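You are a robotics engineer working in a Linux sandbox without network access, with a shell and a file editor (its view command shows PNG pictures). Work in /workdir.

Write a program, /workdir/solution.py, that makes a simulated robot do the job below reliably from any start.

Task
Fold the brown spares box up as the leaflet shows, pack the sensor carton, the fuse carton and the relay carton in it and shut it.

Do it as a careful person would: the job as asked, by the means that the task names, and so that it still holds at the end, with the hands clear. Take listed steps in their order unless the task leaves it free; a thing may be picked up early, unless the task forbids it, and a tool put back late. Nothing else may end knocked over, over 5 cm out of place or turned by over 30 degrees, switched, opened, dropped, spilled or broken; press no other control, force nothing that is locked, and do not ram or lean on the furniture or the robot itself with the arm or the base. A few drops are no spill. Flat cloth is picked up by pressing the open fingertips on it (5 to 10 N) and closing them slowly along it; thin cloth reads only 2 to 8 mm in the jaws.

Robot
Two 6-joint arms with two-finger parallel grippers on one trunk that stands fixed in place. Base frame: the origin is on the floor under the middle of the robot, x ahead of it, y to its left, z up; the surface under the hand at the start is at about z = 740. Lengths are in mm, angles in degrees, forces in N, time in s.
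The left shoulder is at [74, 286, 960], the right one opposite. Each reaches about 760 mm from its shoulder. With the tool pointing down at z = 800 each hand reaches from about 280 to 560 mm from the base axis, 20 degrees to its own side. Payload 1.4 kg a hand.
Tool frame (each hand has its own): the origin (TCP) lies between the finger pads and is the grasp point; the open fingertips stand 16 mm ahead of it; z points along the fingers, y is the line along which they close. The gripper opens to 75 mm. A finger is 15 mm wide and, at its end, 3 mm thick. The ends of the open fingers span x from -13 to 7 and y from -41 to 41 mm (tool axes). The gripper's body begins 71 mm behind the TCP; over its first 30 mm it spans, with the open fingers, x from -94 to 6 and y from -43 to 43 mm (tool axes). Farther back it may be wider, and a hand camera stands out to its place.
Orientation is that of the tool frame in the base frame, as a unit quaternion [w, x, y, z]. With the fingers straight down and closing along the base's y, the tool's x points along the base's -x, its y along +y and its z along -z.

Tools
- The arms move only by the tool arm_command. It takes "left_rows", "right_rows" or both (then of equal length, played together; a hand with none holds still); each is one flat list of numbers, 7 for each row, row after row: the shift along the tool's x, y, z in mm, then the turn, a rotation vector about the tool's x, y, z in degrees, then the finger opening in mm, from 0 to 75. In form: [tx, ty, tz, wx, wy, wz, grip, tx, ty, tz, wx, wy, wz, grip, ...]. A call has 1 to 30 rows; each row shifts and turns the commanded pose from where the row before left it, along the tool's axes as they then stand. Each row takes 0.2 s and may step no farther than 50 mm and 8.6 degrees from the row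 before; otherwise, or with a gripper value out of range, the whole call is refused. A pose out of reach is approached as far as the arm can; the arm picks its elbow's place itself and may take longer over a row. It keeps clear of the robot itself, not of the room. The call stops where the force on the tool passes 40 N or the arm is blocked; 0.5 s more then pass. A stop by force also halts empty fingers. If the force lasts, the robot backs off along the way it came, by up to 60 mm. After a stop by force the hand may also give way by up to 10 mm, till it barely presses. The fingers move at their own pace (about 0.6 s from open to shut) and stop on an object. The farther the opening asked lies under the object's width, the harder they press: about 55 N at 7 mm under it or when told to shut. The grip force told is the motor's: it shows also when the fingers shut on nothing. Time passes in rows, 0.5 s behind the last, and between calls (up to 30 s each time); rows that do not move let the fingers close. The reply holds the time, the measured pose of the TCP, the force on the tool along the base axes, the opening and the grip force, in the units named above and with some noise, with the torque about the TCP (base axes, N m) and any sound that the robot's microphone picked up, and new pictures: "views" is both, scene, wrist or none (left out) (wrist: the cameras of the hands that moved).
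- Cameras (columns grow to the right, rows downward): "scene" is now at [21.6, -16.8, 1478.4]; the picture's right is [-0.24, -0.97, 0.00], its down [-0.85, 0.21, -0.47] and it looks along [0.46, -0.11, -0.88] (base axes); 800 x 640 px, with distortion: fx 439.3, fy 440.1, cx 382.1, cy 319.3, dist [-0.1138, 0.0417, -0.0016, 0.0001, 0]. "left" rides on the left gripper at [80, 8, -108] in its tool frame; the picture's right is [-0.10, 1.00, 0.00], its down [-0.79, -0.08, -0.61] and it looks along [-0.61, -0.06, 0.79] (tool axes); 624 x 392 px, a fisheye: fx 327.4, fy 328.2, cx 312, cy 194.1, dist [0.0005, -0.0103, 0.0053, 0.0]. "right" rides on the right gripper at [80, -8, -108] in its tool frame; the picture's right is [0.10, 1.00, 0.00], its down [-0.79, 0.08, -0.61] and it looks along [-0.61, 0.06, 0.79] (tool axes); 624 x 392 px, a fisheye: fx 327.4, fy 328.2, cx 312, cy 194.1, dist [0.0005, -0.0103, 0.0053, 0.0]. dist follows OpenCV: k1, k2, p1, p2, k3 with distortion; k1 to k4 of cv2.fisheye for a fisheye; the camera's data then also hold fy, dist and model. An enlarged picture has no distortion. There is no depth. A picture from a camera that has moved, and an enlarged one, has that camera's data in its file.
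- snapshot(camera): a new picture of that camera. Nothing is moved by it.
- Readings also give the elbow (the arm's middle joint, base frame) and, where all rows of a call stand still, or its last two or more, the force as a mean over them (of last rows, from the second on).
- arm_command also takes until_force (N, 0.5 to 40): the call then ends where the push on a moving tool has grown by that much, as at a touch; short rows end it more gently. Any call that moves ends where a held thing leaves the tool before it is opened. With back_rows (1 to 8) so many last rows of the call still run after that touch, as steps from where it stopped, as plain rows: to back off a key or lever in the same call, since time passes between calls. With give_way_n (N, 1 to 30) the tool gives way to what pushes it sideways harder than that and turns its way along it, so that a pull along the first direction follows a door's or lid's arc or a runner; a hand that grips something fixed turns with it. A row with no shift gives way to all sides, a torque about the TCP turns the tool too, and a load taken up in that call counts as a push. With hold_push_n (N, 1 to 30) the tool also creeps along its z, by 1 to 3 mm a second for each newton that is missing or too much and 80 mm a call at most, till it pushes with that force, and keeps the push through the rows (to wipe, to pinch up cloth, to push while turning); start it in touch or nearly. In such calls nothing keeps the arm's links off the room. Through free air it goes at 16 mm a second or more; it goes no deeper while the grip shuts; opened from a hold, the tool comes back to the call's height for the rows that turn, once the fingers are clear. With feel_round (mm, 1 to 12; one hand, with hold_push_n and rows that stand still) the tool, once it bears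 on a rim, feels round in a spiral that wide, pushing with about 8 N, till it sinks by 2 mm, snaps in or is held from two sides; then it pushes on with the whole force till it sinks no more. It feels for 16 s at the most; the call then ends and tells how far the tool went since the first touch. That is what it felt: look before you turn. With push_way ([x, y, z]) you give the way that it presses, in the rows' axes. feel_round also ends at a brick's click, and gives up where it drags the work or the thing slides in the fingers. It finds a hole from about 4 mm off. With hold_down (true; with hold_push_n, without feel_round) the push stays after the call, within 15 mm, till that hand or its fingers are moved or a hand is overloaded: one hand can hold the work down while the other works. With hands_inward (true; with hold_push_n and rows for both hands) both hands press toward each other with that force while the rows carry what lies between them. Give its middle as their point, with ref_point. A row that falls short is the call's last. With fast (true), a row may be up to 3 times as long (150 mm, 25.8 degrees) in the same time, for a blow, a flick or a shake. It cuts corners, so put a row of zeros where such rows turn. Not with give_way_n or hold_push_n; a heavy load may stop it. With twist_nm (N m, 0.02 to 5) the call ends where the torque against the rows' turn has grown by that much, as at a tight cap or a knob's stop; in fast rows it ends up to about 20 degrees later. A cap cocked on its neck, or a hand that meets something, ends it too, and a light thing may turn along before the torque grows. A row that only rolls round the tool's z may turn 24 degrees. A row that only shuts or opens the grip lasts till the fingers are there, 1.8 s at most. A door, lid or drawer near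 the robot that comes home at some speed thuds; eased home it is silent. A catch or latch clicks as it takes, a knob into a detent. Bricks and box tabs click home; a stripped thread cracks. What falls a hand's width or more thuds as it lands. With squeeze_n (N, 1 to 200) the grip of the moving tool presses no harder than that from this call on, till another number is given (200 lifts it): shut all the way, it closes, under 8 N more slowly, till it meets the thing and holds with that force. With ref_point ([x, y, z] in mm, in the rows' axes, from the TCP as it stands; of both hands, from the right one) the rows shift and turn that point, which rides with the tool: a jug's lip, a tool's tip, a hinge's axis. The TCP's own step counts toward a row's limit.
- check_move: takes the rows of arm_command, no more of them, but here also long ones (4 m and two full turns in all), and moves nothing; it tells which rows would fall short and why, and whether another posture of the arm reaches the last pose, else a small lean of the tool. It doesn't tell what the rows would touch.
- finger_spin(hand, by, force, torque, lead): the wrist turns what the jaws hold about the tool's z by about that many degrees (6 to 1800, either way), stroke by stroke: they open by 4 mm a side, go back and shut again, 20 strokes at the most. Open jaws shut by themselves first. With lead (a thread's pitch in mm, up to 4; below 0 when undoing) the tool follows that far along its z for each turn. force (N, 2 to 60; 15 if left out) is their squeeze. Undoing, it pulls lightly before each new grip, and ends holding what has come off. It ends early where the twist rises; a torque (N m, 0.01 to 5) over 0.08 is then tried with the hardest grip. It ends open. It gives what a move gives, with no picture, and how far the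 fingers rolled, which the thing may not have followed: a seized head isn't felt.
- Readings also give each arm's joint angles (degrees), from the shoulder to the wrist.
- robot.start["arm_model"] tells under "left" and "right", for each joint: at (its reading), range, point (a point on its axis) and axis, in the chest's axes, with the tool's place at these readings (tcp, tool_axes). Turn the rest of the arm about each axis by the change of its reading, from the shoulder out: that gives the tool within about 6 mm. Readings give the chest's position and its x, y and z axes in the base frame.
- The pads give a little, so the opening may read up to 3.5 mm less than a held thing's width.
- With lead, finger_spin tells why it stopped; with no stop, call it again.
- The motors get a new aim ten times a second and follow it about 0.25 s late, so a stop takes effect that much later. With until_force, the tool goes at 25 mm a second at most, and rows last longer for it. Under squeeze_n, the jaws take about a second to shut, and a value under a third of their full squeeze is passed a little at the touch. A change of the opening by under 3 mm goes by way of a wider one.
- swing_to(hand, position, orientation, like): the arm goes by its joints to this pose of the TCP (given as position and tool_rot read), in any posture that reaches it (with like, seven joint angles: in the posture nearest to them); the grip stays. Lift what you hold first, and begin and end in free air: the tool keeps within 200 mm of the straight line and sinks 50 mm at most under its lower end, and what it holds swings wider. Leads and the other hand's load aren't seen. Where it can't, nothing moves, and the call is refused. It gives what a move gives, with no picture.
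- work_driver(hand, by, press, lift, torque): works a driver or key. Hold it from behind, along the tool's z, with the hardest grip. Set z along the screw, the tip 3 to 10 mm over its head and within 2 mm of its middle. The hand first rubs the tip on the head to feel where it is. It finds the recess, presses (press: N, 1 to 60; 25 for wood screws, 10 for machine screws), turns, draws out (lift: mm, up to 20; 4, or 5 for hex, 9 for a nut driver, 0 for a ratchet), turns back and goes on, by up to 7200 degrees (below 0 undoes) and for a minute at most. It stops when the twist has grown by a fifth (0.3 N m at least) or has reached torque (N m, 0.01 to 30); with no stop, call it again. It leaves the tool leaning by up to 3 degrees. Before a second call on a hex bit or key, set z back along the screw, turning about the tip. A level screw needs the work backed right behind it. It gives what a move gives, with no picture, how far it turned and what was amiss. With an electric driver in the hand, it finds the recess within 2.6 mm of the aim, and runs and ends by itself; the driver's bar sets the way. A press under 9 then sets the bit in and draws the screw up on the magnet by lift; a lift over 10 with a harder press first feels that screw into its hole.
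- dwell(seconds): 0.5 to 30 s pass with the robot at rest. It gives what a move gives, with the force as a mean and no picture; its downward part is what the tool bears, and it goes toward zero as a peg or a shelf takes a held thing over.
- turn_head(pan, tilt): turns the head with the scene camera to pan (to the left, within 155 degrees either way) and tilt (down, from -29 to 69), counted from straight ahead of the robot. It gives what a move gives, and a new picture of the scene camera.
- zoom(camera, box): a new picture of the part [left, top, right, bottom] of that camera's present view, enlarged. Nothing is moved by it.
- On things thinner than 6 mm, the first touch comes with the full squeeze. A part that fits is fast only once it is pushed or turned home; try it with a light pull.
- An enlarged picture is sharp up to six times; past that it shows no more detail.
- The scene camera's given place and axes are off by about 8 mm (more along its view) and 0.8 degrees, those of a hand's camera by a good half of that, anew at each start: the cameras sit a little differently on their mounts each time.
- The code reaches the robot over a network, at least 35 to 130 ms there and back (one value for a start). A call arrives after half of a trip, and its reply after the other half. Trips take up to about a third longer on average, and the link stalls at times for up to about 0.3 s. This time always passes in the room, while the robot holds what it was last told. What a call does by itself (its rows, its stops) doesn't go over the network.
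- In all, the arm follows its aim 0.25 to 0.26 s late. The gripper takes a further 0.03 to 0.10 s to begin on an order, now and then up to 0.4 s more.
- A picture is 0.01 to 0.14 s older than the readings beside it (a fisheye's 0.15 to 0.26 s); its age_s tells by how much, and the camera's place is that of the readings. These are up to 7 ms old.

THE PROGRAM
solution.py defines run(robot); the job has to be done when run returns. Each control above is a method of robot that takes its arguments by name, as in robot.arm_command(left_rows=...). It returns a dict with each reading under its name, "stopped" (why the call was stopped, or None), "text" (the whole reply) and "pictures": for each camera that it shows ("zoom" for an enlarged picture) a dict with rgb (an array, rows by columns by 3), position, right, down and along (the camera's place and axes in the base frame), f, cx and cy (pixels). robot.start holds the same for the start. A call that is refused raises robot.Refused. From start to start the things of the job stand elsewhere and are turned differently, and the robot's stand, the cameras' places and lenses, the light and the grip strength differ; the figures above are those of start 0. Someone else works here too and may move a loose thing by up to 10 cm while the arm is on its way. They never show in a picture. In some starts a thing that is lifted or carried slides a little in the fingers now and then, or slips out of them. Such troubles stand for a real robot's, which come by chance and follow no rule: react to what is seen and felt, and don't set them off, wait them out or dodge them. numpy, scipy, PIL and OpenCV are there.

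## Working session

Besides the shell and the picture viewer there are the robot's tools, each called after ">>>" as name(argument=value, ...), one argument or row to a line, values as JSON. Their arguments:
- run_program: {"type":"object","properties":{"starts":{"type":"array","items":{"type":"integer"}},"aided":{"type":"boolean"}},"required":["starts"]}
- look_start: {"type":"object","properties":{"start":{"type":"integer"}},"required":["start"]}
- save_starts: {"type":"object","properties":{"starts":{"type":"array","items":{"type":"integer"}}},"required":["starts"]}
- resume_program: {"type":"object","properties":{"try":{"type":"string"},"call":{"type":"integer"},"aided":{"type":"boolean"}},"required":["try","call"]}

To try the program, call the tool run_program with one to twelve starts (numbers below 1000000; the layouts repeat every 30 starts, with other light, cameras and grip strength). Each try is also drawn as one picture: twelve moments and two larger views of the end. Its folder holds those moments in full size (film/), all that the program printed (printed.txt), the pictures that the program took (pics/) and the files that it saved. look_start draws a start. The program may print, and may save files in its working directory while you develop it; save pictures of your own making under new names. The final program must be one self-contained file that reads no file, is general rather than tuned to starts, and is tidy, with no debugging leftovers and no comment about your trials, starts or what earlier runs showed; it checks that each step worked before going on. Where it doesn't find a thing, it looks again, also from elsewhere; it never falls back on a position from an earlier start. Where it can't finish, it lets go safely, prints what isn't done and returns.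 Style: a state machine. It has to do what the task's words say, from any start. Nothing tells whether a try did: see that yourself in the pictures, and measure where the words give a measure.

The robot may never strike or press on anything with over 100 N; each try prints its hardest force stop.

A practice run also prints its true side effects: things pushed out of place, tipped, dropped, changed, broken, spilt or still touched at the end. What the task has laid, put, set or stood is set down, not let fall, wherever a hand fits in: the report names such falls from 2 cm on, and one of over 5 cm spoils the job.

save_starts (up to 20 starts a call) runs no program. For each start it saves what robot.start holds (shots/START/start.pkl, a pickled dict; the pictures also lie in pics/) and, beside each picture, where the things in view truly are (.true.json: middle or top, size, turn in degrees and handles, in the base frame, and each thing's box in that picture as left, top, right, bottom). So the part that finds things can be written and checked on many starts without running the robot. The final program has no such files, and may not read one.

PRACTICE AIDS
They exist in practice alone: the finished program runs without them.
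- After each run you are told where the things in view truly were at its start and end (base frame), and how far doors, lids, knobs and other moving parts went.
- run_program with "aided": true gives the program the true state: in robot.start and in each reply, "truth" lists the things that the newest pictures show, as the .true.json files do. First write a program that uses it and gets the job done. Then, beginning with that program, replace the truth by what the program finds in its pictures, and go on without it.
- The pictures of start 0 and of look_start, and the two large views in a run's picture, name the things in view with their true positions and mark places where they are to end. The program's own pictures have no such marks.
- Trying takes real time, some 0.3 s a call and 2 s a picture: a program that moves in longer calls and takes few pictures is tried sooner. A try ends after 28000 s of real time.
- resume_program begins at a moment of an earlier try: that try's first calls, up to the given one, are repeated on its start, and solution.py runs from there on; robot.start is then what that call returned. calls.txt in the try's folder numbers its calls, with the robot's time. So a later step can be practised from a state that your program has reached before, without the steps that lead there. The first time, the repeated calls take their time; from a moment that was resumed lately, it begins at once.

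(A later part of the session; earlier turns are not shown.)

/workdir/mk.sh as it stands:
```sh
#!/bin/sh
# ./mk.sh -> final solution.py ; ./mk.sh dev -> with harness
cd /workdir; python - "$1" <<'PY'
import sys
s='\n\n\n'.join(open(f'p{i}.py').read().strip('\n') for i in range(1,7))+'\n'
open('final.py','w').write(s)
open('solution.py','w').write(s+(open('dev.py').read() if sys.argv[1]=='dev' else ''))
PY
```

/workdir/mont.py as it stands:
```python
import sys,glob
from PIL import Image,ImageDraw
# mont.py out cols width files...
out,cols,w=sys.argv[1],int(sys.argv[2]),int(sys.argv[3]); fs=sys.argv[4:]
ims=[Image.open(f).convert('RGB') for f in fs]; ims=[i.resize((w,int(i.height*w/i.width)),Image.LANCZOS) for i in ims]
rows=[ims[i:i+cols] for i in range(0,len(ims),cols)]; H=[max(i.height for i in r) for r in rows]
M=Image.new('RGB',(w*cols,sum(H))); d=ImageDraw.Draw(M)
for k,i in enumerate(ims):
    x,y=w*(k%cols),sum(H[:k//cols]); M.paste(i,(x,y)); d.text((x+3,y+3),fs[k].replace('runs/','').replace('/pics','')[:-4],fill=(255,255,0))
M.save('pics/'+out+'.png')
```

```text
truly, parts that move: brown spares box right front ear turns from 90 (shut) to 0 (open) degrees: 0 at the start, -75.9 to 155.4 on the way, 89.5 at the end; brown spares box right side turns from 90 (shut) to 0 (open) degrees: 0 at the start, -0.1 to 159.7 on the way, 89.1 at the end; brown spares box front wall turns from 90 (shut) to 0 (open) degrees: -0 at the start, -0.1 to 90.7 on the way, 89.2 at the end; brown spares box wall top turns from 90 (shut) to 0 (open) degrees: -0 at the start, -0 to 97.7 on the way, 85.2 at the end; brown spares box right back ear turns from 90 (shut) to 0 (open) degrees: 0 at the start, -75.8 to 158.7 on the way, 89.3 at the end; brown spares box left front ear turns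 from 90 (shut) to 0 (open) degrees: 0 at the start, -74.9 to 154.2 on the way, 89.4 at the end; brown spares box inner wall turns from 90 (shut) to 0 (open) degrees: -0 at the start, -0 to 108.9 on the way, 93.7 at the end; brown spares box left side turns from 90 (shut) to 0 (open) degrees: 0 at the start, -0.1 to 159.4 on the way, 89.1 at the end
The box is folded, packed and shut.

start 220: the program ran to its end; ended at 813 s after 261 calls; force stops 1, the hardest at 40 N; side effects: none; picture: runs/127_start220/film.png
truly, at the start (base frame, mm): brown spares box middle [468.0, -1.0, 741.0], turned 99.0 degrees; sensor carton middle [363.0, 292.0, 752.0], turned -50.0 degrees; brown spares box inside top [467.0, -1.0, 743.0], turned 99.0 degrees; fuse carton middle [691.0, -123.0, 750.0], turned 164.0 degrees; relay carton middle [591.0, -241.0, 753.0], turned 159.0 degrees; brown spares box left back ear middle [399.0, -135.0, 741.0], turned to 0.0 degrees (shut 90.0, open 0.0); brown spares box left lid wing middle [310.0, -140.0, 741.0], turned to 0.0 degrees (shut 90.0, open 0.0); brown spares box right back ear middle [360.0, 103.0, 741.0], turned to 0.0 degrees (shut 90.0, open 0.0); brown spares box right side middle [449.0, 118.0, 741.0], turned to 0.0 degrees (shut 90.0, open 0.0); brown spares box right lid wing middle [274.0, 79.0, 741.0], turned to 0.0 degrees (shut 90.0, open 0.0); brown spares box left side middle [488.0, -120.0, 741.0], turned to 0.0 degrees (shut 90.0, open 0.0); brown spares box lid middle [294.0, -30.0, 741.0], turned to -0.0 degrees (shut 90.0, open 0.0); brown spares box back wall middle [379.0, -16.0, 741.0], turned to -0.0 degrees (shut 90.0, open 0.0); brown spares box lid flap middle [214.0, -43.0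, 741.0], turned to -0.0 degrees (shut 90.0, open 0.0); brown spares box right front ear middle [539.0, 132.0, 741.0], turned to 0.0 degrees (shut 90.0, open 0.0); brown spares box left front ear middle [578.0, -105.0, 741.0], turned to 0.0 degrees (shut 90.0, open 0.0)
truly, at the end (base frame, mm): brown spares box middle [396.0, -8.0, 741.0], turned -179.0 degrees; sensor carton middle [453.0, -11.0, 755.0], turned -177.0 degrees; brown spares box inside top [397.0, -10.0, 743.0], turned -179.0 degrees; fuse carton middle [393.0, -13.0, 753.0], turned 1.0 degrees; brown spares box wall top middle [395.0, 61.0, 780.0], turned to 84.7 degrees (shut 90.0, open 0.0); brown spares box front wall middle [395.0, 64.0, 761.0], turned to 89.2 degrees (shut 90.0, open 0.0); brown spares box inner wall middle [395.0, 57.0, 762.0], turned to 94.2 degrees (shut 90.0, open 0.0); brown spares box back wall middle [398.0, -81.0, 761.0], turned to 86.8 degrees (shut 90.0, open 0.0); brown spares box lid flap middle [395.0, 52.0, 762.0], turned to 84.9 degrees (shut 90.0, open 0.0); brown spares box right front ear middle [316.0, 58.0, 761.0], turned to 89.5 degrees (shut 90.0, open 0.0); brown spares box right back ear middle [318.0, -78.0, 761.0], turned to 89.5 degrees (shut 90.0, open 0.0); brown spares box left front ear middle [473.0, 62.0, 761.0], turned to 89.5 degrees (shut 90.0, open 0.0); brown spares box left back ear middle [478.0, -74.0, 761.0], turned to 89.4 degrees (shut 90.0, open 0.0); brown spares box lid middle [397.0, -15.0, 778.0], turned to 94.4 degrees (shut 90.0, open 0.0); brown spares box right lid wing middle [302.0, -15.0, 764.0], turned to 97.7 degrees (shut 90.0, open 0.0); brown spares box right side middle [295.0, -11.0, 761.0], turned to 89.2 degrees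 (shut 90.0, open 0.0)
truly, parts that move: brown spares box left back ear turns from 90 (shut) to 0 (open) degrees: 0 at the start, -74.1 to 158.9 on the way, 89.4 at the end; brown spares box left lid wing turns from 90 (shut) to 0 (open) degrees: 0 at the start, 0 to 171.9 on the way, 97.8 at the end; brown spares box right back ear turns from 90 (shut) to 0 (open) degrees: 0 at the start, -74 to 162.9 on the way, 89.5 at the end; brown spares box right side turns from 90 (shut) to 0 (open) degrees: 0 at the start, -0.1 to 159.1 on the way, 89.2 at the end; brown spares box right lid wing turns from 90 (shut) to 0 (open) degrees: 0 at the start, 0 to 171.9 on the way, 97.7 at the end; brown spares box left side turns from 90 (shut) to 0 (open) degrees: 0 at the start, -0.1 to 159.2 on the way, 89.2 at the end; brown spares box lid turns from 90 (shut) to 0 (open) degrees: -0 at the start, -0.6 to 94.4 on the way, 94.4 at the end; brown spares box back wall turns from 90 (shut) to 0 (open) degrees: -0 at the start, -0.6 to 90.8 on the way, 86.8 at the end
The box is folded, packed and shut.

start 221: the program ran to its end; ended at 753 s after 237 calls; force stops 0; side effects: none; picture: runs/127_start221/film.png
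truly, at the start (base frame, mm): brown spares box middle [390.0, 86.0, 741.0], turned -112.0 degrees; sensor carton middle [274.0, 386.0, 752.0], turned 165.0 degrees; brown spares box inside top [392.0, 86.0, 743.0], turned -112.0 degrees; fuse carton middle [317.0, -132.0, 750.0], turned -161.0 degrees; relay carton middle [444.0, -100.0, 753.0], turned -93.0 degrees; brown spares box inner wall middle [265.0, 138.0, 741.0], turned to -0.0 degrees (shut 90.0, open 0.0); brown spares box wall top middle [286.0, 129.0, 741.0], turned to -0.0 degrees (shut 90.0, open 0.0); brown spares box front wall middle [306.0, 121.0, 741.0], turned to -0.0 degrees (shut 90.0, open 0.0); brown spares box left front ear middle [351.0, 233.0, 741.0], turned to -0.0 degrees (shut 90.0, open 0.0); brown spares box left side middle [436.0, 198.0, 741.0], turned to 0.0 degrees (shut 90.0, open 0.0); brown spares box right front ear middle [260.0, 10.0, 741.0], turned to 0.0 degrees (shut 90.0, open 0.0); brown spares box right side middle [345.0, -25.0, 741.0], turned to 0.0 degrees (shut 90.0, open 0.0); brown spares box back wall middle [474.0, 52.0, 741.0], turned to -0.0 degrees (shut 90.0, open 0.0); brown spares box left back ear middle [519.0, 164.0, 741.0], turned to 0.0 degrees (shut 90.0, open 0.0); brown spares box right back ear middle [428.0, -59.0, 741.0], turned to 0.0 degrees (shut 90.0, open 0.0); brown spares box lid middle [554.0, 20.0, 741.0], turned to 0.0 degrees (shut 90.0, open 0.0)
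truly, at the end (base frame, mm): brown spares box middle [393.0, -19.0, 741.0], turned -178.0 degrees; sensor carton middle [451.0, -16.0, 755.0], turned 3.0 degrees; brown spares box inside top [393.0, -20.0, 743.0], turned -178.0 degrees; brown spares box wall top middle [391.0, 50.0, 780.0], turned to 84.7 degrees (shut 90.0, open 0.0); brown spares box front wall middle [391.0, 53.0, 761.0], turned to 89.2 degrees (shut 90.0, open 0.0); brown spares box back wall middle [395.0, -91.0, 761.0], turned to 86.8 degrees (shut 90.0, open 0.0); brown spares box inner wall middle [391.0, 46.0, 762.0], turned to 94.2 degrees (shut 90.0, open 0.0); brown spares box lid flap middle [391.0, 42.0, 763.0], turned to 85.5 degrees (shut 90.0, open 0.0); brown spares box right back ear middle [315.0, -90.0, 761.0], turned to 89.3 degrees (shut 90.0, open 0.0); brown spares box right front ear middle [313.0, 47.0, 761.0], turned to 89.5 degrees (shut 90.0, open 0.0); brown spares box left front ear middle [469.0, 52.0, 761.0], turned to 89.5 degrees (shut 90.0, open 0.0); brown spares box left back ear middle [475.0, -84.0, 761.0], turned to 89.3 degrees (shut 90.0, open 0.0); brown spares box lid middle [393.0, -26.0, 779.0], turned to 93.8 degrees (shut 90.0, open 0.0); brown spares box right lid wing middle [298.0, -26.0, 765.0], turned to 98.8 degrees (shut 90.0, open 0.0); brown spares box right side middle [291.0, -22.0, 761.0], turned to 89.0 degrees (shut 90.0, open 0.0); brown spares box left lid wing middle [488.0, -20.0, 765.0], turned to 97.6 degrees (shut 90.0, open 0.0)
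truly, parts that move: brown spares box inner wall turns from 90 (shut) to 0 (open) degrees: -0 at the start, -0 to 108.6 on the way, 94.2 at the end; brown spares box wall top turns from 90 (shut) to 0 (open) degrees: -0 at the start, -0 to 98.5 on the way, 84.7 at the end; brown spares box front wall turns from 90 (shut) to 0 (open) degrees: -0 at the start, -0.1 to 91.3 on the way, 89.2 at the end; brown spares box left front ear turns from 90 (shut) to 0 (open) degrees: -0 at the start, -75.1 to 158.9 on the way, 89.5 at the end; brown spares box left side turns from 90 (shut) to 0 (open) degrees: 0 at the start, -0.1 to 159.4 on the way, 89 at the end; brown spares box right front ear turns from 90 (shut) to 0 (open) degrees: 0 at the start, -73.2 to 165.6 on the way, 89.5 at the end; brown spares box right side turns from 90 (shut) to 0 (open) degrees: 0 at the start, -0.1 to 158.9 on the way, 89 at the end; brown spares box back wall turns from 90 (shut) to 0 (open) degrees: -0 at the start, -0.6 to 90.7 on the way, 86.8 at the end
The box is folded, packed and shut.

start 222: the program ran to its end; ended at 781 s after 243 calls; force stops 1, the hardest at 40 N; side effects: none; picture: runs/127_start222/film.png
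truly, at the start (base frame, mm): brown spares box middle [470.0, 123.0, 741.0], turned -108.0 degrees; sensor carton middle [376.0, 368.0, 752.0], turned -40.0 degrees; brown spares box inside top [472.0, 122.0, 743.0], turned -108.0 degrees; fuse carton middle [466.0, -108.0, 750.0], turned 29.0 degrees; relay carton middle [610.0, -134.0, 753.0], turned -172.0 degrees; brown spares box inner wall middle [342.0, 164.0, 741.0], turned to 0.0 degrees (shut 90.0, open 0.0); brown spares box wall top middle [363.0, 158.0, 741.0], turned to -0.0 degrees (shut 90.0, open 0.0); brown spares box front wall middle [384.0, 151.0, 741.0], turned to -0.0 degrees (shut 90.0, open 0.0); brown spares box left front ear middle [420.0, 266.0, 741.0], turned to 0.0 degrees (shut 90.0, open 0.0); brown spares box right front ear middle [346.0, 37.0, 741.0], turned to 0.0 degrees (shut 90.0, open 0.0); brown spares box left side middle [507.0, 238.0, 741.0], turned to 0.0 degrees (shut 90.0, open 0.0); brown spares box right side middle [433.0, 8.0, 741.0], turned to 0.0 degrees (shut 90.0, open 0.0); brown spares box right back ear middle [519.0, -19.0, 741.0], turned to 0.0 degrees (shut 90.0, open 0.0); brown spares box back wall middle [557.0, 95.0, 741.0], turned to -0.0 degrees (shut 90.0, open 0.0); brown spares box left back ear middle [593.0, 210.0, 741.0], turned to 0.0 degrees (shut 90.0, open 0.0); brown spares box right lid wing middle [606.0, -38.0, 741.0], turned to 0.0 degrees (shut 90.0, open 0.0)
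truly, at the end (base frame, mm): brown spares box middle [385.0, -3.0, 741.0], turned -176.0 degrees; sensor carton middle [443.0, -3.0, 755.0], turned -177.0 degrees; brown spares box inside top [385.0, -5.0, 743.0], turned -176.0 degrees; brown spares box wall top middle [381.0, 65.0, 780.0], turned to 84.0 degrees (shut 90.0, open 0.0); brown spares box front wall middle [381.0, 68.0, 761.0], turned to 89.2 degrees (shut 90.0, open 0.0); brown spares box inner wall middle [381.0, 61.0, 762.0], turned to 94.9 degrees (shut 90.0, open 0.0); brown spares box back wall middle [389.0, -76.0, 761.0], turned to 86.8 degrees (shut 90.0, open 0.0); brown spares box lid flap middle [381.0, 57.0, 762.0], turned to 85.1 degrees (shut 90.0, open 0.0); brown spares box lid middle [385.0, -10.0, 778.0], turned to 94.3 degrees (shut 90.0, open 0.0); brown spares box right lid wing middle [290.0, -14.0, 764.0], turned to 96.7 degrees (shut 90.0, open 0.0); brown spares box right side middle [284.0, -9.0, 761.0], turned to 91.5 degrees (shut 90.0, open 0.0); brown spares box left lid wing middle [480.0, -2.0, 764.0], turned to 97.2 degrees (shut 90.0, open 0.0); brown spares box left side middle [487.0, 3.0, 761.0], turned to 89.2 degrees (shut 90.0, open 0.0)
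truly, parts that move: brown spares box inner wall turns from 90 (shut) to 0 (open) degrees: 0 at the start, 0 to 108.9 on the way, 94.9 at the end; brown spares box wall top turns from 90 (shut) to 0 (open) degrees: -0 at the start, -0 to 97.5 on the way, 84 at the end; brown spares box front wall turns from 90 (shut) to 0 (open) degrees: -0 at the start, -0.1 to 90.9 on the way, 89.2 at the end; brown spares box left front ear turns from 90 (shut) to 0 (open) degrees: 0 at the start, -73.5 to 154.6 on the way, 89.5 at the end; brown spares box right front ear turns from 90 (shut) to 0 (open) degrees: 0 at the start, -74.4 to 156.4 on the way, 89.5 at the end; brown spares box left side turns from 90 (shut) to 0 (open) degrees: 0 at the start, -0.1 to 159 on the way, 89.2 at the end; brown spares box right side turns from 90 (shut) to 0 (open) degrees: 0 at the start, -0.1 to 159.2 on the way, 91.5 at the end; brown spares box right back ear turns from 90 (shut) to 0 (open) degrees: 0 at the start, -74.3 to 158.5 on the way, 89.3 at the end
Trouble while making room for the work: stopped in row 30 (right hand): the held thing left the tool; the commanded pose is now the measured one
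The box is folded, packed and shut.

start 223: the program ran to its end; ended at 735 s after 238 calls; force stops 2, the hardest at 40 N; side effects: none; picture: runs/127_start223/film.png
truly, at the start (base frame, mm): brown spares box middle [342.0, 37.0, 741.0], turned -112.0 degrees; sensor carton middle [415.0, 300.0, 752.0], turned -85.0 degrees; brown spares box inside top [343.0, 36.0, 743.0], turned -112.0 degrees; fuse carton middle [324.0, -243.0, 750.0], turned 96.0 degrees; relay carton middle [446.0, -262.0, 753.0], turned -41.0 degrees; brown spares box left side middle [386.0, 149.0, 741.0], turned to 0.0 degrees (shut 90.0, open 0.0); brown spares box left front ear middle [301.0, 183.0, 741.0], turned to 0.0 degrees (shut 90.0, open 0.0); brown spares box left back ear middle [470.0, 115.0, 741.0], turned to 0.0 degrees (shut 90.0, open 0.0); brown spares box front wall middle [257.0, 70.0, 741.0], turned to -0.0 degrees (shut 90.0, open 0.0); brown spares box wall top middle [236.0, 79.0, 741.0], turned to -0.0 degrees (shut 90.0, open 0.0); brown spares box inner wall middle [216.0, 87.0, 741.0], turned to 0.0 degrees (shut 90.0, open 0.0); brown spares box back wall middle [426.0, 3.0, 741.0], turned to -0.0 degrees (shut 90.0, open 0.0); brown spares box right side middle [297.0, -75.0, 741.0], turned to 0.0 degrees (shut 90.0, open 0.0); brown spares box left lid wing middle [549.0, 74.0, 741.0], turned to 0.0 degrees (shut 90.0, open 0.0); brown spares box right back ear middle [381.0, -108.0, 741.0], turned to 0.0 degrees (shut 90.0, open 0.0); brown spares box right front ear middle [212.0, -41.0, 741.0], turned to 0.0 degrees (shut 90.0, open 0.0)
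truly, at the end (base frame, mm): brown spares box middle [368.0, 0.0, 741.0], turned -176.0 degrees; sensor carton middle [427.0, 3.0, 755.0], turned -176.0 degrees; brown spares box inside top [368.0, -2.0, 743.0], turned -176.0 degrees; relay carton middle [310.0, 1.0, 756.0], turned -176.0 degrees; brown spares box wall top middle [364.0, 69.0, 780.0], turned to 85.6 degrees (shut 90.0, open 0.0); brown spares box front wall middle [364.0, 72.0, 761.0], turned to 89.2 degrees (shut 90.0, open 0.0); brown spares box back wall middle [372.0, -72.0, 761.0], turned to 86.8 degrees (shut 90.0, open 0.0); brown spares box inner wall middle [364.0, 65.0, 761.0], turned to 93.3 degrees (shut 90.0, open 0.0); brown spares box lid flap middle [364.0, 60.0, 761.0], turned to 84.6 degrees (shut 90.0, open 0.0); brown spares box right back ear middle [293.0, -73.0, 760.0], turned to 89.2 degrees (shut 90.0, open 0.0); brown spares box right front ear middle [286.0, 64.0, 761.0], turned to 89.5 degrees (shut 90.0, open 0.0); brown spares box left front ear middle [442.0, 73.0, 761.0], turned to 89.5 degrees (shut 90.0, open 0.0); brown spares box lid middle [368.0, -7.0, 778.0], turned to 94.8 degrees (shut 90.0, open 0.0); brown spares box left back ear middle [452.0, -63.0, 761.0], turned to 89.2 degrees (shut 90.0, open 0.0); brown spares box right lid wing middle [273.0, -11.0, 764.0], turned to 96.3 degrees (shut 90.0, open 0.0); brown spares box right side middle [267.0, -6.0, 761.0], turned to 89.7 degrees (shut 90.0, open 0.0)
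truly, parts that move: brown spares box left side turns from 90 (shut) to 0 (open) degrees: 0 at the start, -0.1 to 160 on the way, 89.3 at the end; brown spares box left front ear turns from 90 (shut) to 0 (open) degrees: 0 at the start, -76.8 to 162.8 on the way, 89.5 at the end; brown spares box left back ear turns from 90 (shut) to 0 (open) degrees: 0 at the start, -76.8 to 158.8 on the way, 89.2 at the end; brown spares box front wall turns from 90 (shut) to 0 (open) degrees: -0 at the start, -0.1 to 91 on the way, 89.2 at the end; brown spares box wall top turns from 90 (shut) to 0 (open) degrees: -0 at the start, -0 to 98.3 on the way, 85.6 at the end; brown spares box inner wall turns from 90 (shut) to 0 (open) degrees: 0 at the start, 0 to 108.5 on the way, 93.3 at the end; brown spares box back wall turns from 90 (shut) to 0 (open) degrees: -0 at the start, -0.6 to 90.7 on the way, 86.8 at the end; brown spares box right side turns from 90 (shut) to 0 (open) degrees: 0 at the start, -0.1 to 159.2 on the way, 89.7 at the end
The box is folded, packed and shut.
```

```bash
cd /workdir; sed -n 204,307p p5.py; sed -n 158,189p p6.py; ls runs/127_start215 runs/127_start215/film; cut -c1-150 runs/127_start215/calls.txt | sed -n 95,160p
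```

```text
def square_sides(hands, box, attempt):
    """Nudge both sides inward past upright."""
    axes, inner = pointing(90, 25, 180), 100 - 3 * attempt
    hands.both([Way((128, -25, 75), axes)] + [Way((x, -25, 28), axes) for x in span(130, inner, 5)]
               + [Way((inner, -25, 28), axes, 0, -push * X) for push in span(0, 4, 1)] + [STILL] * 8
               + [Way((125, -25, z), axes) for z in (28, 80)], box.frame)


ROLLER, ROLL_HOLDER = turn(Y, 18) @ pointing(180, 2, 90), pointing(90, 28, 10)
ROLL_X, ROLL_HOLD = 35, np.array([-35, 12, CARD])
OVER_EARS = ((-41, 36, 48, -2, 12), (-46, 28, 48, -4, 13), (-50, 21, 40, -5, 14))


def rolling(*keys):
    """A path of the inner fingertip through keys of y, z, opening, onward push and downward push."""
    return [touching((ROLL_X, y, z), ROLLER, grip, -grip / 2 * Y, (0, onward, -down))
            for y, z, grip, onward, down in through(keys, 3.5)]


def raise_front(hands, box):
    """Stand the front wall up and bring the inner fingertip over it, by a way that suits
    how far the inner wall is bent already. Returns the keys that lead on downward."""
    play = hands.player(box.frame)
    front, bend = box['front'], box['top'] + box['inner']

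    def begin(first, *rest):
        play([first._replace(tip=(*first.tip[:2], 90)), first], press(ROLL_HOLD, ROLL_HOLDER, 22, 70))
        play(rest)

    def on_inner_wall(angle, bent, push, gap=0):
        inner = panel_frames({'front': angle, 'top': 0.7 * bent, 'inner': 0.3 * bent})['inner']
        cos, sin = cos_sin(angle + bent)
        return *apply(inner, (0, -140, -2 - gap))[1:], 48, push * sin, -push * cos

    def astride(angle, grip, gap=0):
        cos, sin = cos_sin(angle)
        return touching((ROLL_X, -HALF_DEPTH - 40 * cos - gap, 40 * sin - 8), turn(X, 26) @ ROLLER,
                        grip, grip / 2 * Y, (angle - front) / 8 * Y)

    if bend > 66:
        begin(astride(front, 75, 14), *[astride(angle, 75) for angle in span(front, 90, 4)],
              *[astride(90, grip) for grip in (*span(75, 40, 6), 40)])
        return (-34, 35, 40, 4, 2), (-36, 32, 38, 3, 5), (-40, 25, 34, 1, 9), (-48, 18, 28, -2, 12)
    if bend > 40:
        start, level = on_inner_wall(front, bend, 0, 16), on_inner_wall(86, 115, 11)
        begin(*rolling(start, start, on_inner_wall(front, bend, 2), on_inner_wall(max(front, 50), bend + 4, 3),
                       on_inner_wall(78, bend + 10, 6), level))
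        return level, *OVER_EARS
    low, level = np.clip(84 * cos_sin(front)[1] - 19, 3, 18), (-39, 44, 48, 0, 12)
    start = (-166, low, 0, 0, 0)
    begin(*rolling(start, start, (-140, low + 2, 0, 0, 0), (-128, 28, 0, 2, 0), (-112, 43, 0, 3, 0),
                   (-95, 56, 0, 3, 0), (-73, 65, 0, 3, 0)))
    sag = np.clip(67 - hands.height(RIGHT), 0, 7)
    play(rolling((-73, 67 + sag, 0, 3, 0), (-63, 68 + sag, 12, 8, 1), (-54, 66 + sag, 24, 9, 4),
                 (-45, 60 + sag, 36, 7, 8), (-40, 52 + sag, 48, 3, 11), level))
    return level, *OVER_EARS


def roll_front(hands, box):
    """Roll the inner wall down over the ears, lifting again where it jams on them."""
    play = hands.player(box.frame)
    descent, down = raise_front(hands, box), (-54, 15, 26, -5, 14)
    for _ in range(3):
        play(rolling(*descent, down), [Way(ROLL_HOLD, ROLL_HOLDER, 0, -push * Z) for push in (19, 15)])
        if hands.height(RIGHT) < 20:
            return play(rolling(down, (-56, 11, 23, -7, 3)))
        descent = (-45, 42, 48, -2, 9), *OVER_EARS
        play(rolling(down, (-60, 24, 14, -3, 6), (-56, 38, 30, -1, 2), descent[0]))
    raise Trouble('the inner wall is caught on the ears')


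def squeeze_front(hands, box):
    """Squeeze the inner wall to the front wall, and let go once the other hand presses on their top."""
    play = hands.player(box.frame)
    wall = np.array([ROLL_X, -68, 11])
    for _ in range(4):
        play(rolling((-56, 11, 23, -7, 3), (-63, 11, 10, -5, 0))
             + [Way(wall, ROLLER, 0, -3 * Y)] * 5 + [Way(wall, ROLLER)])
        if hands.opening(RIGHT) < 11:
            break
    play(helper=lift_off(ROLL_HOLD, ROLL_HOLDER, 70))
    dragged = apply(np.linalg.inv(box.frame), hands.tip(RIGHT))[1] - wall[1]
    for aside in (0, -11, -21, 10):
        top = np.array([-68, -70 + 0.7 * dragged + aside, WALL_TOP])
        play(helper=press(top, ROLL_HOLDER, 22, 35))
        if hands.height(LEFT) > WALL_TOP - 9:
            break
        play(helper=lift_off(top, ROLL_HOLDER, 35))
    wall = wall + dragged * Y
    play([Way(wall, ROLLER, grip) for grip in (0, 9, 14, 20, 26, 26, 26)] + [Way(wall + 80 * Z, ROLLER, 26)])
    play(helper=lift_off(top, ROLL_HOLDER, 50))


def seat_tabs(hands, box, attempt):
    """Press on top of the front wall so that its tabs snap into the floor; if
    that has failed, first squeeze the inner wall into line."""
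    x = (0, 0, 40, -40)[attempt % 4]
    if attempt:
        wall, axes = np.array([x, -68, 10]), pointing(180, 12)
        hands.follow({RIGHT: pinch(wall, axes) + [STILL] * 4 + unpinch(wall, axes, 6)}, box.frame)
    point, axes = np.array([x, -66 + 2 * (attempt % 3), WALL_TOP]), pointing(90, 10, 180)
    hands.follow({RIGHT: press(point, axes, 25, 50) + [STILL] * 6 + lift_off(point, axes, 50)}, box.frame)


    def crease_front(self):
        if self.box['front'] > 15:
            return State.ROLL_FRONT
        self.attempt('crease front', 3)
        goal = self.scene.folding_spot
        self.expect({'front': (0, 45), **side_hinges(RIGHT), **side_hinges(LEFT)}, goal, {'front': 24})
        return crease_wall(self.hands, self.box, FRONT, 60, goal)

    def roll_front(self):
        if self.hands.clicks >= 2 or self.box['front'] > 80:
            return State.LOCK_FRONT
        if min(self.box['side', side] for side in SIDES) < 86 - self.tries['square']:
            self.expect({('side', side): (60, 111) for side in SIDES})
            return square_sides(self.hands, self.box, self.attempt('square', 6))
        if not self.is_at(self.scene.folding_spot + [12, 0, 0], 28, 12):
            return self.carry(carry_by_side, self.scene.folding_spot + [4, 0, 0])
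        self.attempt('roll', 5)
        self.expect(FRONT_FREE, angles=ROLLED)
        self.hands.clicks = 0
        roll_front(self.hands, self.box)
        return squeeze_front(self.hands, self.box)

    def lock_front(self):
        if self.hands.clicks >= 2:
            self.box.update(ROLLED)
            return State.CREASE_BACK
        if self.box['front'] < 80:
            return State.ROLL_FRONT
        self.expect(FRONT_FREE, angles=ROLLED)
        return seat_tabs(self.hands, self.box, self.attempt('seat', 6))

    def crease_back(self):
runs/127_start215:
calls.txt
film
film.png
pics
printed.txt
solution.py

runs/127_start215/film:
00_0s.png
01_23s.png
02_54s.png
03_77s.png
04_95s.png
05_153s.png
06_222s.png
07_320s.png
08_444s.png
09_480s.png
10_516s.png
11_543s.png
95 302.5 s arm_command
96 308.1 s arm_command
97 311.9 s arm_command
98 315.5 s arm_command
99 317.7 s arm_command
100 319.7 s arm_command
101 319.8 s zoom
102 328.9 s arm_command
103 330.3 s arm_command
104 330.4 s zoom
105 336.5 s arm_command
106 342.9 s arm_command
107 347.5 s arm_command
108 351.4 s arm_command
109 352.3 s arm_command
110 353.4 s arm_command
111 355.8 s arm_command
112 356.6 s swing_to
113 357.3 s swing_to
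114 361.1 s arm_command
115 361.2 s zoom
116 368.2 s arm_command
117 372.8 s arm_command
118 376.4 s arm_command
119 380.1 s arm_command
120 383.4 s arm_command
121 387.5 s arm_command
122 390.7 s arm_command
123 392.1 s arm_command
124 394.7 s arm_command
125 396.3 s arm_command
126 399.3 s arm_command
127 402.3 s arm_command
128 403.9 s arm_command
129 407.7 s arm_command
130 407.8 s zoom
131 415.5 s arm_command
132 417.9 s arm_command
133 418.0 s zoom
134 426.6 s arm_command
135 427.8 s arm_command
136 434.4 s arm_command
137 436.6 s arm_command
138 439.1 s arm_command
139 439.2 s zoom
140 444.0 s arm_command
141 444.1 s snapshot
142 445.6 s zoom
143 449.1 s arm_command
144 451.7 s arm_command
145 451.8 s zoom
146 456.6 s arm_command
147 456.6 s snapshot
148 458.2 s zoom
149 461.3 s arm_command
150 463.9 s arm_command
151 464.0 s zoom
152 468.3 s arm_command
153 468.4 s snapshot
154 469.8 s zoom
155 472.9 s arm_command
156 475.5 s arm_command
157 475.6 s zoom
158 480.3 s arm_command
159 480.4 s snapshot
160 481.4 s zoom
```

View /workdir/runs/127_start215/film.png

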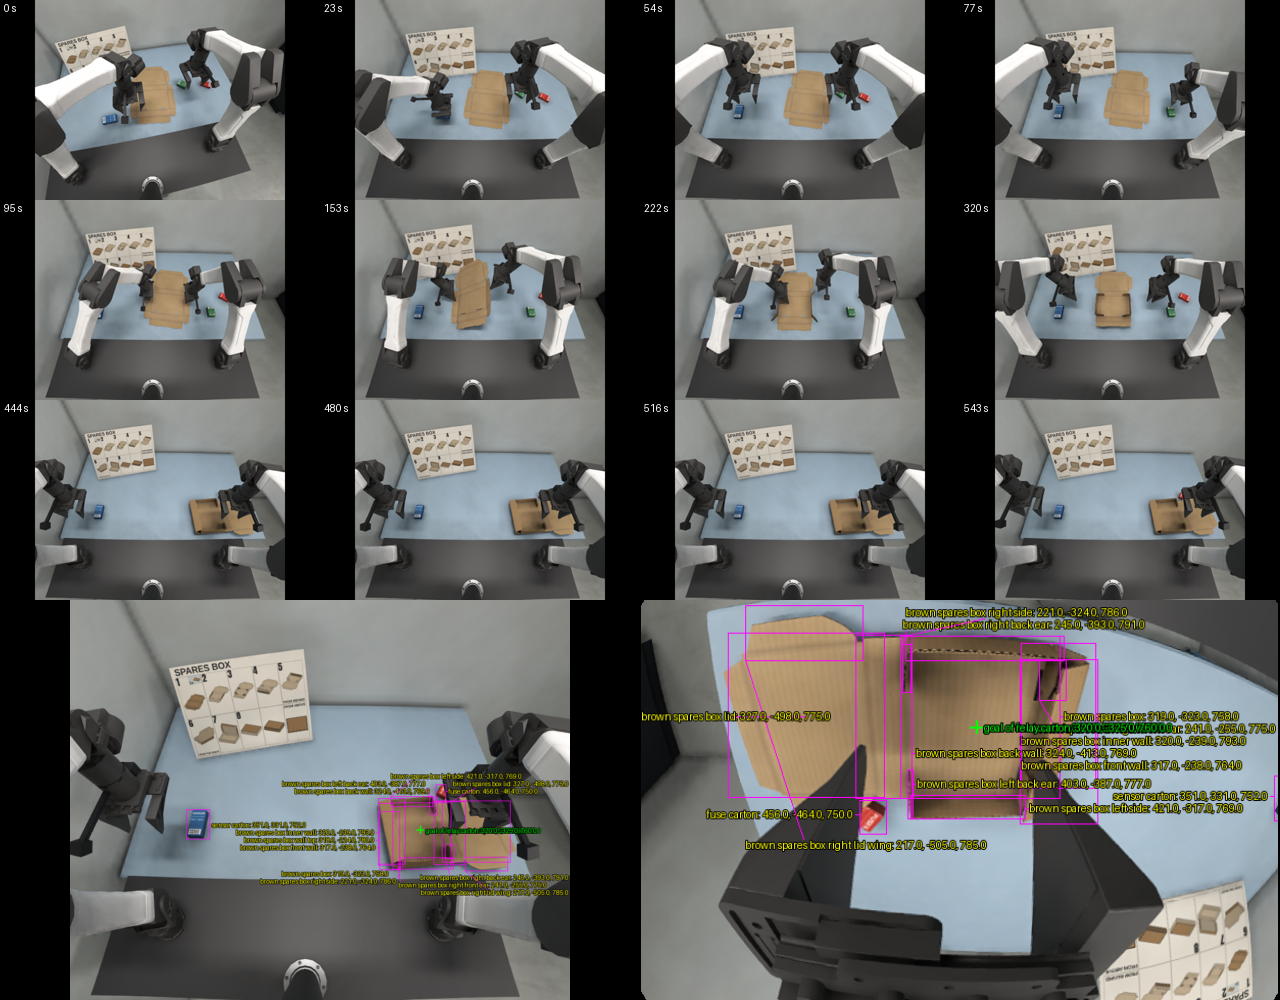

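```bash
cd /workdir && ls runs/127_start215/pics | tail -36 | tr '\n' ' '; python mont.py a 3 500 $(ls runs/127_start215/pics/*zoom.png | tail -23 | head -6)
```

```text
193_zoom.json 193_zoom.png 195_scene.json 195_scene.png 196_zoom.json 196_zoom.png 199_zoom.json 199_zoom.png 201_scene.json 201_scene.png 202_zoom.json 202_zoom.png 205_zoom.json 205_zoom.png 207_scene.json 207_scene.png 208_zoom.json 208_zoom.png 211_zoom.json 211_zoom.png 213_scene.json 213_scene.png 214_zoom.json 214_zoom.png 217_zoom.json 217_zoom.png 219_scene.json 219_scene.png 220_zoom.json 220_zoom.png 223_zoom.json 223_zoom.png 225_scene.json 225_scene.png 226_zoom.json 226_zoom.png 
```

View /workdir/pics/a.png

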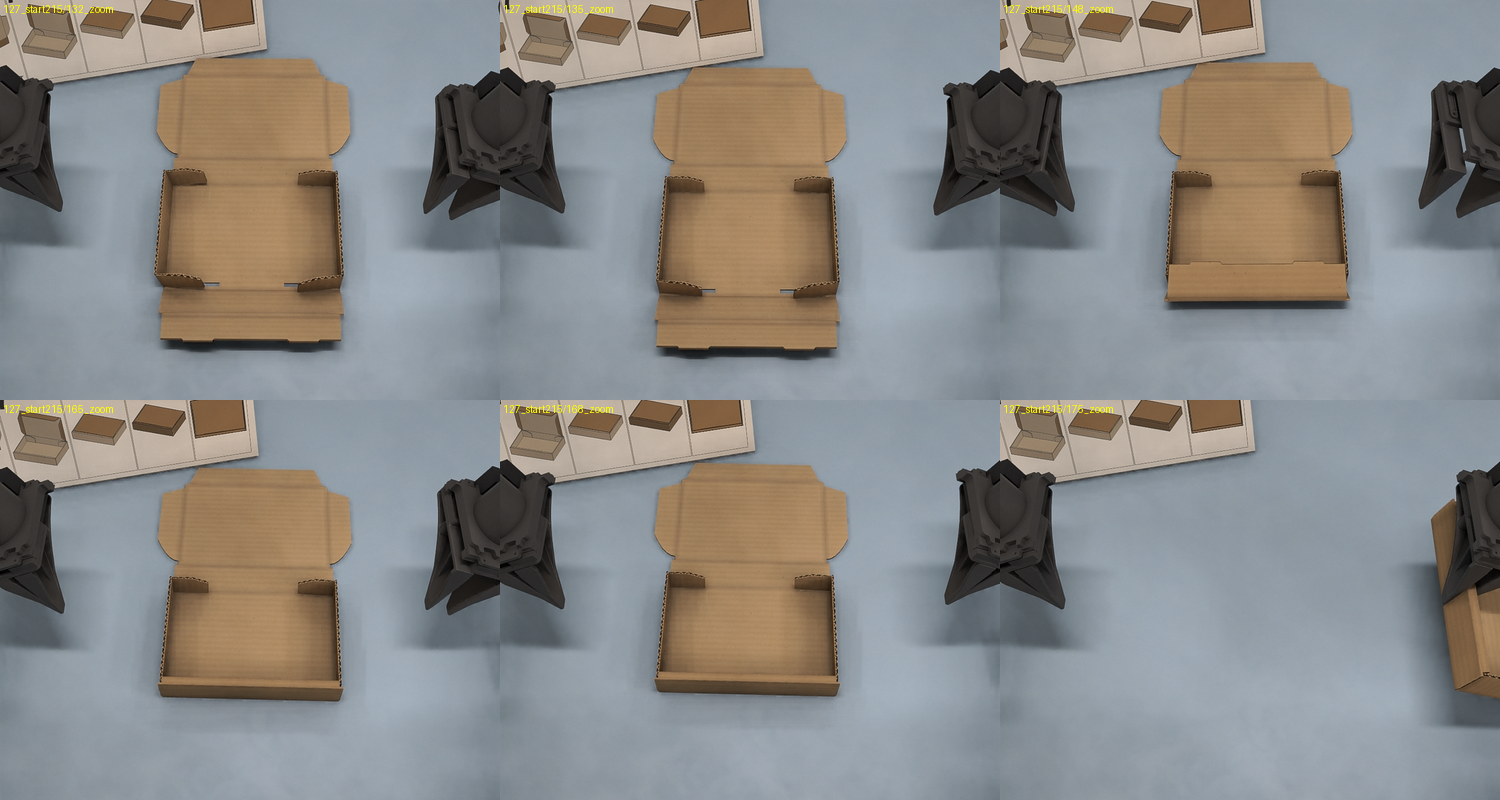

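```bash
cd /workdir && echo '{"stop":["CREASE_BACK"],"tmax":470,"watch":{},"ck":1}' > cfg.json && ./mk.sh dev; cat lg.py
```

```text
import sys,re
# lg.py run_start            -> outline ; lg.py run_start from to -> calls
r,s=sys.argv[1].split('_'); L=open(f'runs/{int(r):03d}_start{s}/log.txt').read().split('\n')
def short(l): return re.sub(r"<State\.(\w+):[^>]*>",r'\1',l).replace('arm_ ','').replace("'",'').replace('<run_path>.Trouble: ','').replace('[ ','[').replace('  ',' ').replace('. ',' ').replace('.]',']').replace(' tilt0','').replace('out of reach, approached as far as the arm can','OOR').replace('the force on the tool passed its limit at','').replace('(the readings are from after the stop); the commanded pose is now the measured one','')[:230]
if len(sys.argv)==2:
    for l in L:
        if l.startswith('=='): print('\n'+short(l).split(' ',2)[2],end=' ')
        elif l.startswith(' look'): print('|',short(l)[6:].replace('True ',''),end=' ')
        elif l.startswith('!!'): print(short(l)[:90],end=' ')
else:
    a,b=map(int,sys.argv[2:4]); n=0
    for l in L:
        m=re.match(r'  \.(\d+)',l); n=int(m[1]) if m else n
        if a<=n<=b and not re.match(r'  \.\d+ (zoom|snap) t\d+\s*$',l): print(short(l))
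```

>>> run_program(
  starts=[215,223],
  aided=true,
)

```text
start 215: the program ran to its end; ended at 391 s after 123 calls; force stops 0; side effects: none; picture: runs/128_start215/film.png
truly, at the start (base frame, mm): brown spares box middle [416.0, -90.0, 741.0], turned -98.0 degrees; sensor carton middle [332.0, 180.0, 752.0], turned -178.0 degrees; brown spares box inside top [417.0, -90.0, 743.0], turned -98.0 degrees; fuse carton middle [456.0, -465.0, 750.0], turned -34.0 degrees; relay carton middle [484.0, -305.0, 753.0], turned 138.0 degrees; brown spares box left front ear middle [341.0, 42.0, 741.0], turned to 0.0 degrees (shut 90.0, open 0.0); brown spares box right front ear middle [309.0, -197.0, 741.0], turned to 0.0 degrees (shut 90.0, open 0.0); brown spares box right side middle [399.0, -209.0, 741.0], turned to 0.0 degrees (shut 90.0, open 0.0); brown spares box inner wall middle [282.0, -72.0, 741.0], turned to 0.0 degrees (shut 90.0, open 0.0); brown spares box wall top middle [304.0, -75.0, 741.0], turned to -0.0 degrees (shut 90.0, open 0.0); brown spares box front wall middle [326.0, -78.0, 741.0], turned to -0.0 degrees (shut 90.0, open 0.0); brown spares box left side middle [432.0, 30.0, 741.0], turned to 0.0 degrees (shut 90.0, open 0.0); brown spares box right back ear middle [489.0, -221.0, 741.0], turned to 0.0 degrees (shut 90.0, open 0.0); brown spares box right lid wing middle [578.0, -224.0, 741.0], turned to 0.0 degrees (shut 90.0, open 0.0); brown spares box left back ear middle [521.0, 17.0, 741.0], turned to 0.0 degrees (shut 90.0, open 0.0); brown spares box back wall middle [506.0, -102.0, 741.0], turned to -0.0 degrees (shut 90.0, open 0.0)
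truly, at the end (base frame, mm): brown spares box middle [394.0, 1.0, 741.0], turned -91.0 degrees; sensor carton middle [352.0, 331.0, 752.0], turned -90.0 degrees; brown spares box inside top [395.0, 1.0, 743.0], turned -91.0 degrees; fuse carton middle [456.0, -465.0, 750.0], turned -34.0 degrees; relay carton middle [354.0, -347.0, 753.0], turned 91.0 degrees; brown spares box right side middle [392.0, -100.0, 761.0], turned to 90.8 degrees (shut 90.0, open 0.0); brown spares box left side middle [395.0, 102.0, 761.0], turned to 91.7 degrees (shut 90.0, open 0.0); brown spares box right front ear middle [324.0, -76.0, 760.0], turned to 89.5 degrees (shut 90.0, open 0.0); brown spares box left front ear middle [326.0, 80.0, 760.0], turned to 89.5 degrees (shut 90.0, open 0.0); brown spares box right back ear middle [462.0, -79.0, 760.0], turned to 86.7 degrees (shut 90.0, open 0.0); brown spares box left back ear middle [464.0, 79.0, 760.0], turned to 87.1 degrees (shut 90.0, open 0.0); brown spares box wall top middle [325.0, 2.0, 780.0], turned to 87.4 degrees (shut 90.0, open 0.0); brown spares box inner wall middle [329.0, 2.0, 761.0], turned to 91.5 degrees (shut 90.0, open 0.0); brown spares box front wall middle [322.0, 2.0, 761.0], turned to 89.2 degrees (shut 90.0, open 0.0); brown spares box right lid wing middle [571.0, -112.0, 742.0], turned to 1.3 degrees (shut 90.0, open 0.0); brown spares box left lid wing middle [574.0, 110.0, 742.0], turned to 1.2 degrees (shut 90.0, open 0.0)
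truly, parts that move: brown spares box left front ear turns from 90 (shut) to 0 (open) degrees: 0 at the start, -74.5 to 161.4 on the way, 89.5 at the end; brown spares box right front ear turns from 90 (shut) to 0 (open) degrees: 0 at the start, -75.9 to 153.7 on the way, 89.5 at the end; brown spares box right side turns from 90 (shut) to 0 (open) degrees: 0 at the start, -0.1 to 159.7 on the way, 90.8 at the end; brown spares box inner wall turns from 90 (shut) to 0 (open) degrees: 0 at the start, 0 to 108.4 on the way, 91.5 at the end; brown spares box wall top turns from 90 (shut) to 0 (open) degrees: -0 at the start, -0 to 98.4 on the way, 87.4 at the end; brown spares box front wall turns from 90 (shut) to 0 (open) degrees: -0 at the start, -0.1 to 90.8 on the way, 89.2 at the end; brown spares box left side turns from 90 (shut) to 0 (open) degrees: 0 at the start, -0.1 to 159.3 on the way, 91.7 at the end; brown spares box right back ear turns from 90 (shut) to 0 (open) degrees: 0 at the start, -75.9 to 156.7 on the way, 86.7 at the end
Not done: creasing the back wall; folding the lid's wings; folding the lid's flap; raising the back wall and the lid; packing the cartons; shutting the lid
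CREASE_BACK t391 {'clear': 2, 'crease by edge': 2}

start 223: the program ran to its end; ended at 355 s after 106 calls; force stops 0; side effects: none; picture: runs/128_start223/film.png
truly, at the start (base frame, mm): brown spares box middle [342.0, 37.0, 741.0], turned -112.0 degrees; sensor carton middle [415.0, 300.0, 752.0], turned -85.0 degrees; brown spares box inside top [343.0, 36.0, 743.0], turned -112.0 degrees; fuse carton middle [324.0, -243.0, 750.0], turned 96.0 degrees; relay carton middle [446.0, -262.0, 753.0], turned -41.0 degrees; brown spares box left side middle [386.0, 149.0, 741.0], turned to 0.0 degrees (shut 90.0, open 0.0); brown spares box left front ear middle [301.0, 183.0, 741.0], turned to 0.0 degrees (shut 90.0, open 0.0); brown spares box left back ear middle [470.0, 115.0, 741.0], turned to 0.0 degrees (shut 90.0, open 0.0); brown spares box front wall middle [257.0, 70.0, 741.0], turned to -0.0 degrees (shut 90.0, open 0.0); brown spares box wall top middle [236.0, 79.0, 741.0], turned to -0.0 degrees (shut 90.0, open 0.0); brown spares box inner wall middle [216.0, 87.0, 741.0], turned to 0.0 degrees (shut 90.0, open 0.0); brown spares box back wall middle [426.0, 3.0, 741.0], turned to -0.0 degrees (shut 90.0, open 0.0); brown spares box right side middle [297.0, -75.0, 741.0], turned to 0.0 degrees (shut 90.0, open 0.0); brown spares box left lid wing middle [549.0, 74.0, 741.0], turned to 0.0 degrees (shut 90.0, open 0.0); brown spares box right back ear middle [381.0, -108.0, 741.0], turned to 0.0 degrees (shut 90.0, open 0.0); brown spares box right front ear middle [212.0, -41.0, 741.0], turned to 0.0 degrees (shut 90.0, open 0.0)
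truly, at the end (base frame, mm): brown spares box middle [388.0, -21.0, 742.0], turned -90.0 degrees; sensor carton middle [331.0, 329.0, 752.0], turned -90.0 degrees; brown spares box inside top [390.0, -21.0, 743.0], turned -90.0 degrees; fuse carton middle [341.0, -348.0, 750.0], turned 91.0 degrees; relay carton middle [449.0, -352.0, 753.0], turned -89.0 degrees; brown spares box right side middle [388.0, -122.0, 761.0], turned to 90.9 degrees (shut 90.0, open 0.0); brown spares box left side middle [388.0, 80.0, 761.0], turned to 91.8 degrees (shut 90.0, open 0.0); brown spares box right front ear middle [320.0, -99.0, 760.0], turned to 89.5 degrees (shut 90.0, open 0.0); brown spares box left front ear middle [320.0, 56.0, 760.0], turned to 89.5 degrees (shut 90.0, open 0.0); brown spares box right back ear middle [458.0, -101.0, 760.0], turned to 85.4 degrees (shut 90.0, open 0.0); brown spares box left back ear middle [457.0, 58.0, 760.0], turned to 87.9 degrees (shut 90.0, open 0.0); brown spares box wall top middle [320.0, -21.0, 780.0], turned to 85.4 degrees (shut 90.0, open 0.0); brown spares box inner wall middle [324.0, -21.0, 761.0], turned to 93.5 degrees (shut 90.0, open 0.0); brown spares box front wall middle [316.0, -21.0, 761.0], turned to 89.2 degrees (shut 90.0, open 0.0); brown spares box right lid wing middle [567.0, -132.0, 742.0], turned to 1.2 degrees (shut 90.0, open 0.0); brown spares box left lid wing middle [567.0, 90.0, 742.0], turned to 1.3 degrees (shut 90.0, open 0.0)
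truly, parts that move: brown spares box left side turns from 90 (shut) to 0 (open) degrees: 0 at the start, -0.1 to 159.9 on the way, 91.8 at the end; brown spares box left front ear turns from 90 (shut) to 0 (open) degrees: 0 at the start, -76.7 to 160.2 on the way, 89.5 at the end; brown spares box left back ear turns from 90 (shut) to 0 (open) degrees: 0 at the start, -76.6 to 158.5 on the way, 87.9 at the end; brown spares box front wall turns from 90 (shut) to 0 (open) degrees: -0 at the start, -0.1 to 90.9 on the way, 89.2 at the end; brown spares box wall top turns from 90 (shut) to 0 (open) degrees: -0 at the start, -0 to 98.3 on the way, 85.4 at the end; brown spares box inner wall turns from 90 (shut) to 0 (open) degrees: 0 at the start, 0 to 108.4 on the way, 93.5 at the end; brown spares box back wall turns from 90 (shut) to 0 (open) degrees: -0 at the start, -0.6 to 9.5 on the way, -0.2 at the end; brown spares box right side turns from 90 (shut) to 0 (open) degrees: 0 at the start, -0.1 to 159.1 on the way, 90.9 at the end
Not done: creasing the back wall; folding the lid's wings; folding the lid's flap; raising the back wall and the lid; packing the cartons; shutting the lid
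CREASE_BACK t355 {'clear': 3}
```

```bash
cd /workdir; awk '/== ROLL_FRONT/,0' runs/128_start215/log.txt | sed -E 's/ [sfr]\[[0-9]+, [^]]*\]//g; s/ +/ /g' | cut -c1-260; grep -B2 "force on\|the force" runs/128_start223/log.txt | cut -c1-260
```

```text
== ROLL_FRONT square 0 t341 ck108
 .109 arm_ t351 r[125 -20 81] e[0 5 1] F[ 0 -1 -2] g0/43 l[-127 -21 79] e[-2 4 -1] F[ 0 0 -1] g0/45 LS=92 box[400 5 0] tilt0
 .110 arm_ t352 r[197 -17 110] e[-1 2 0] F[ 0 0 -3] g0/42 l[-196 -19 109] e[ 0 2 -1] F[ 0 0 -2] g0/44 
 .111 zoom t352 
 look True 0.96 [405. 3. -0.] [ 5. -2. -0.] RS=89/90 LS=92/92
== ROLL_FRONT roll 0 t352 ck109
 .112 arm_ t358 r[ 35 -162 18] e[0 4 0] F[0 0 3] g0/42 l[-36 9 0] e[-1 -3 -3] F[-4 1 22] g0/45 
 .113 arm_ t365 r[ 36 -79 66] e[ 1 -6 1] F[ 4 -7 0] g0/42 l[-36 9 0] e[-1 -3 -3] F[-3 0 22] g0/44 RFE=89 RS=89 IW=6 WT=7 FW=80
 .114 arm_ t369 r[ 37 -63 33] e[ 2 0 -10] F[-1 0 7] g48/0 l[-35 11 0] e[ 0 -1 -3] F[-3 1 22] g0/45 LFE=94 RFE=95 IW=11 WT=93 FW=91 box[402 4 1] tilt0
 .115 arm_ t373 r[ 37 -62 3] e[ 2 5 -11] F[0 1 7] g27/4 l[-35 10 0] e[ 0 -2 -3] F[-3 -1 15] g0/45 RFE=92 RS=91 IW=54 WT=98 box[400 4 0] tilt0
 .116 arm_ t375 r[ 37 -66 2] e[ 2 2 -8] F[-1 4 6] g22/5 l[-34 10 0] e[ 1 -2 -3] F[-2 -2 15] g0/45 LFE=89 RFE=89 IW=78 WT=85 FW=88 box[400 3 0] tilt0
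 .117 arm_ t377 r[ 37 -71 5] e[ 2 -3 -6] F[-3 3 -2] g9/58 l[-32 7 0] e[ 3 -5 -3] F[-2 -1 15] g0/44 IW=108 WT=72 box[395 2 -2] tilt0
 .118 arm_ t379 l[-32 17 75] e[3 5 2] F[-1 1 -1] g0/45 box[394 2 -1] tilt1
 .119 arm_ t382 l[-70 -76 38] e[-2 -2 -3] F[-5 1 23] g0/45 IW=106 WT=74
 .120 arm_ t385 r[ 33 -70 91] e[-2 3 0] F[ 1 -1 -2] g26/0 l[-69 -75 37] e[-1 -2 -4] F[-4 0 22] g0/44 !heard: click, click IW=92 WT=87 box[394 1 -1] tilt1
 .121 arm_ t387 l[-62 -64 97] e[6 9 6] F[-1 0 -1] g0/44 box[394 1 -1] tilt0
 .122 arm_ t391 r[199 -20 110] e[ 1 -1 0] F[-1 -5 0] g26/0 l[-196 -20 111] e[0 1 1] F[ 1 -6 1] g0/44 
 .123 zoom t391 
 look True 0.98 [399. -2. -1.] [ 5. -3. 0.] FW=88/89 WT=0/87 IW=0/92
```

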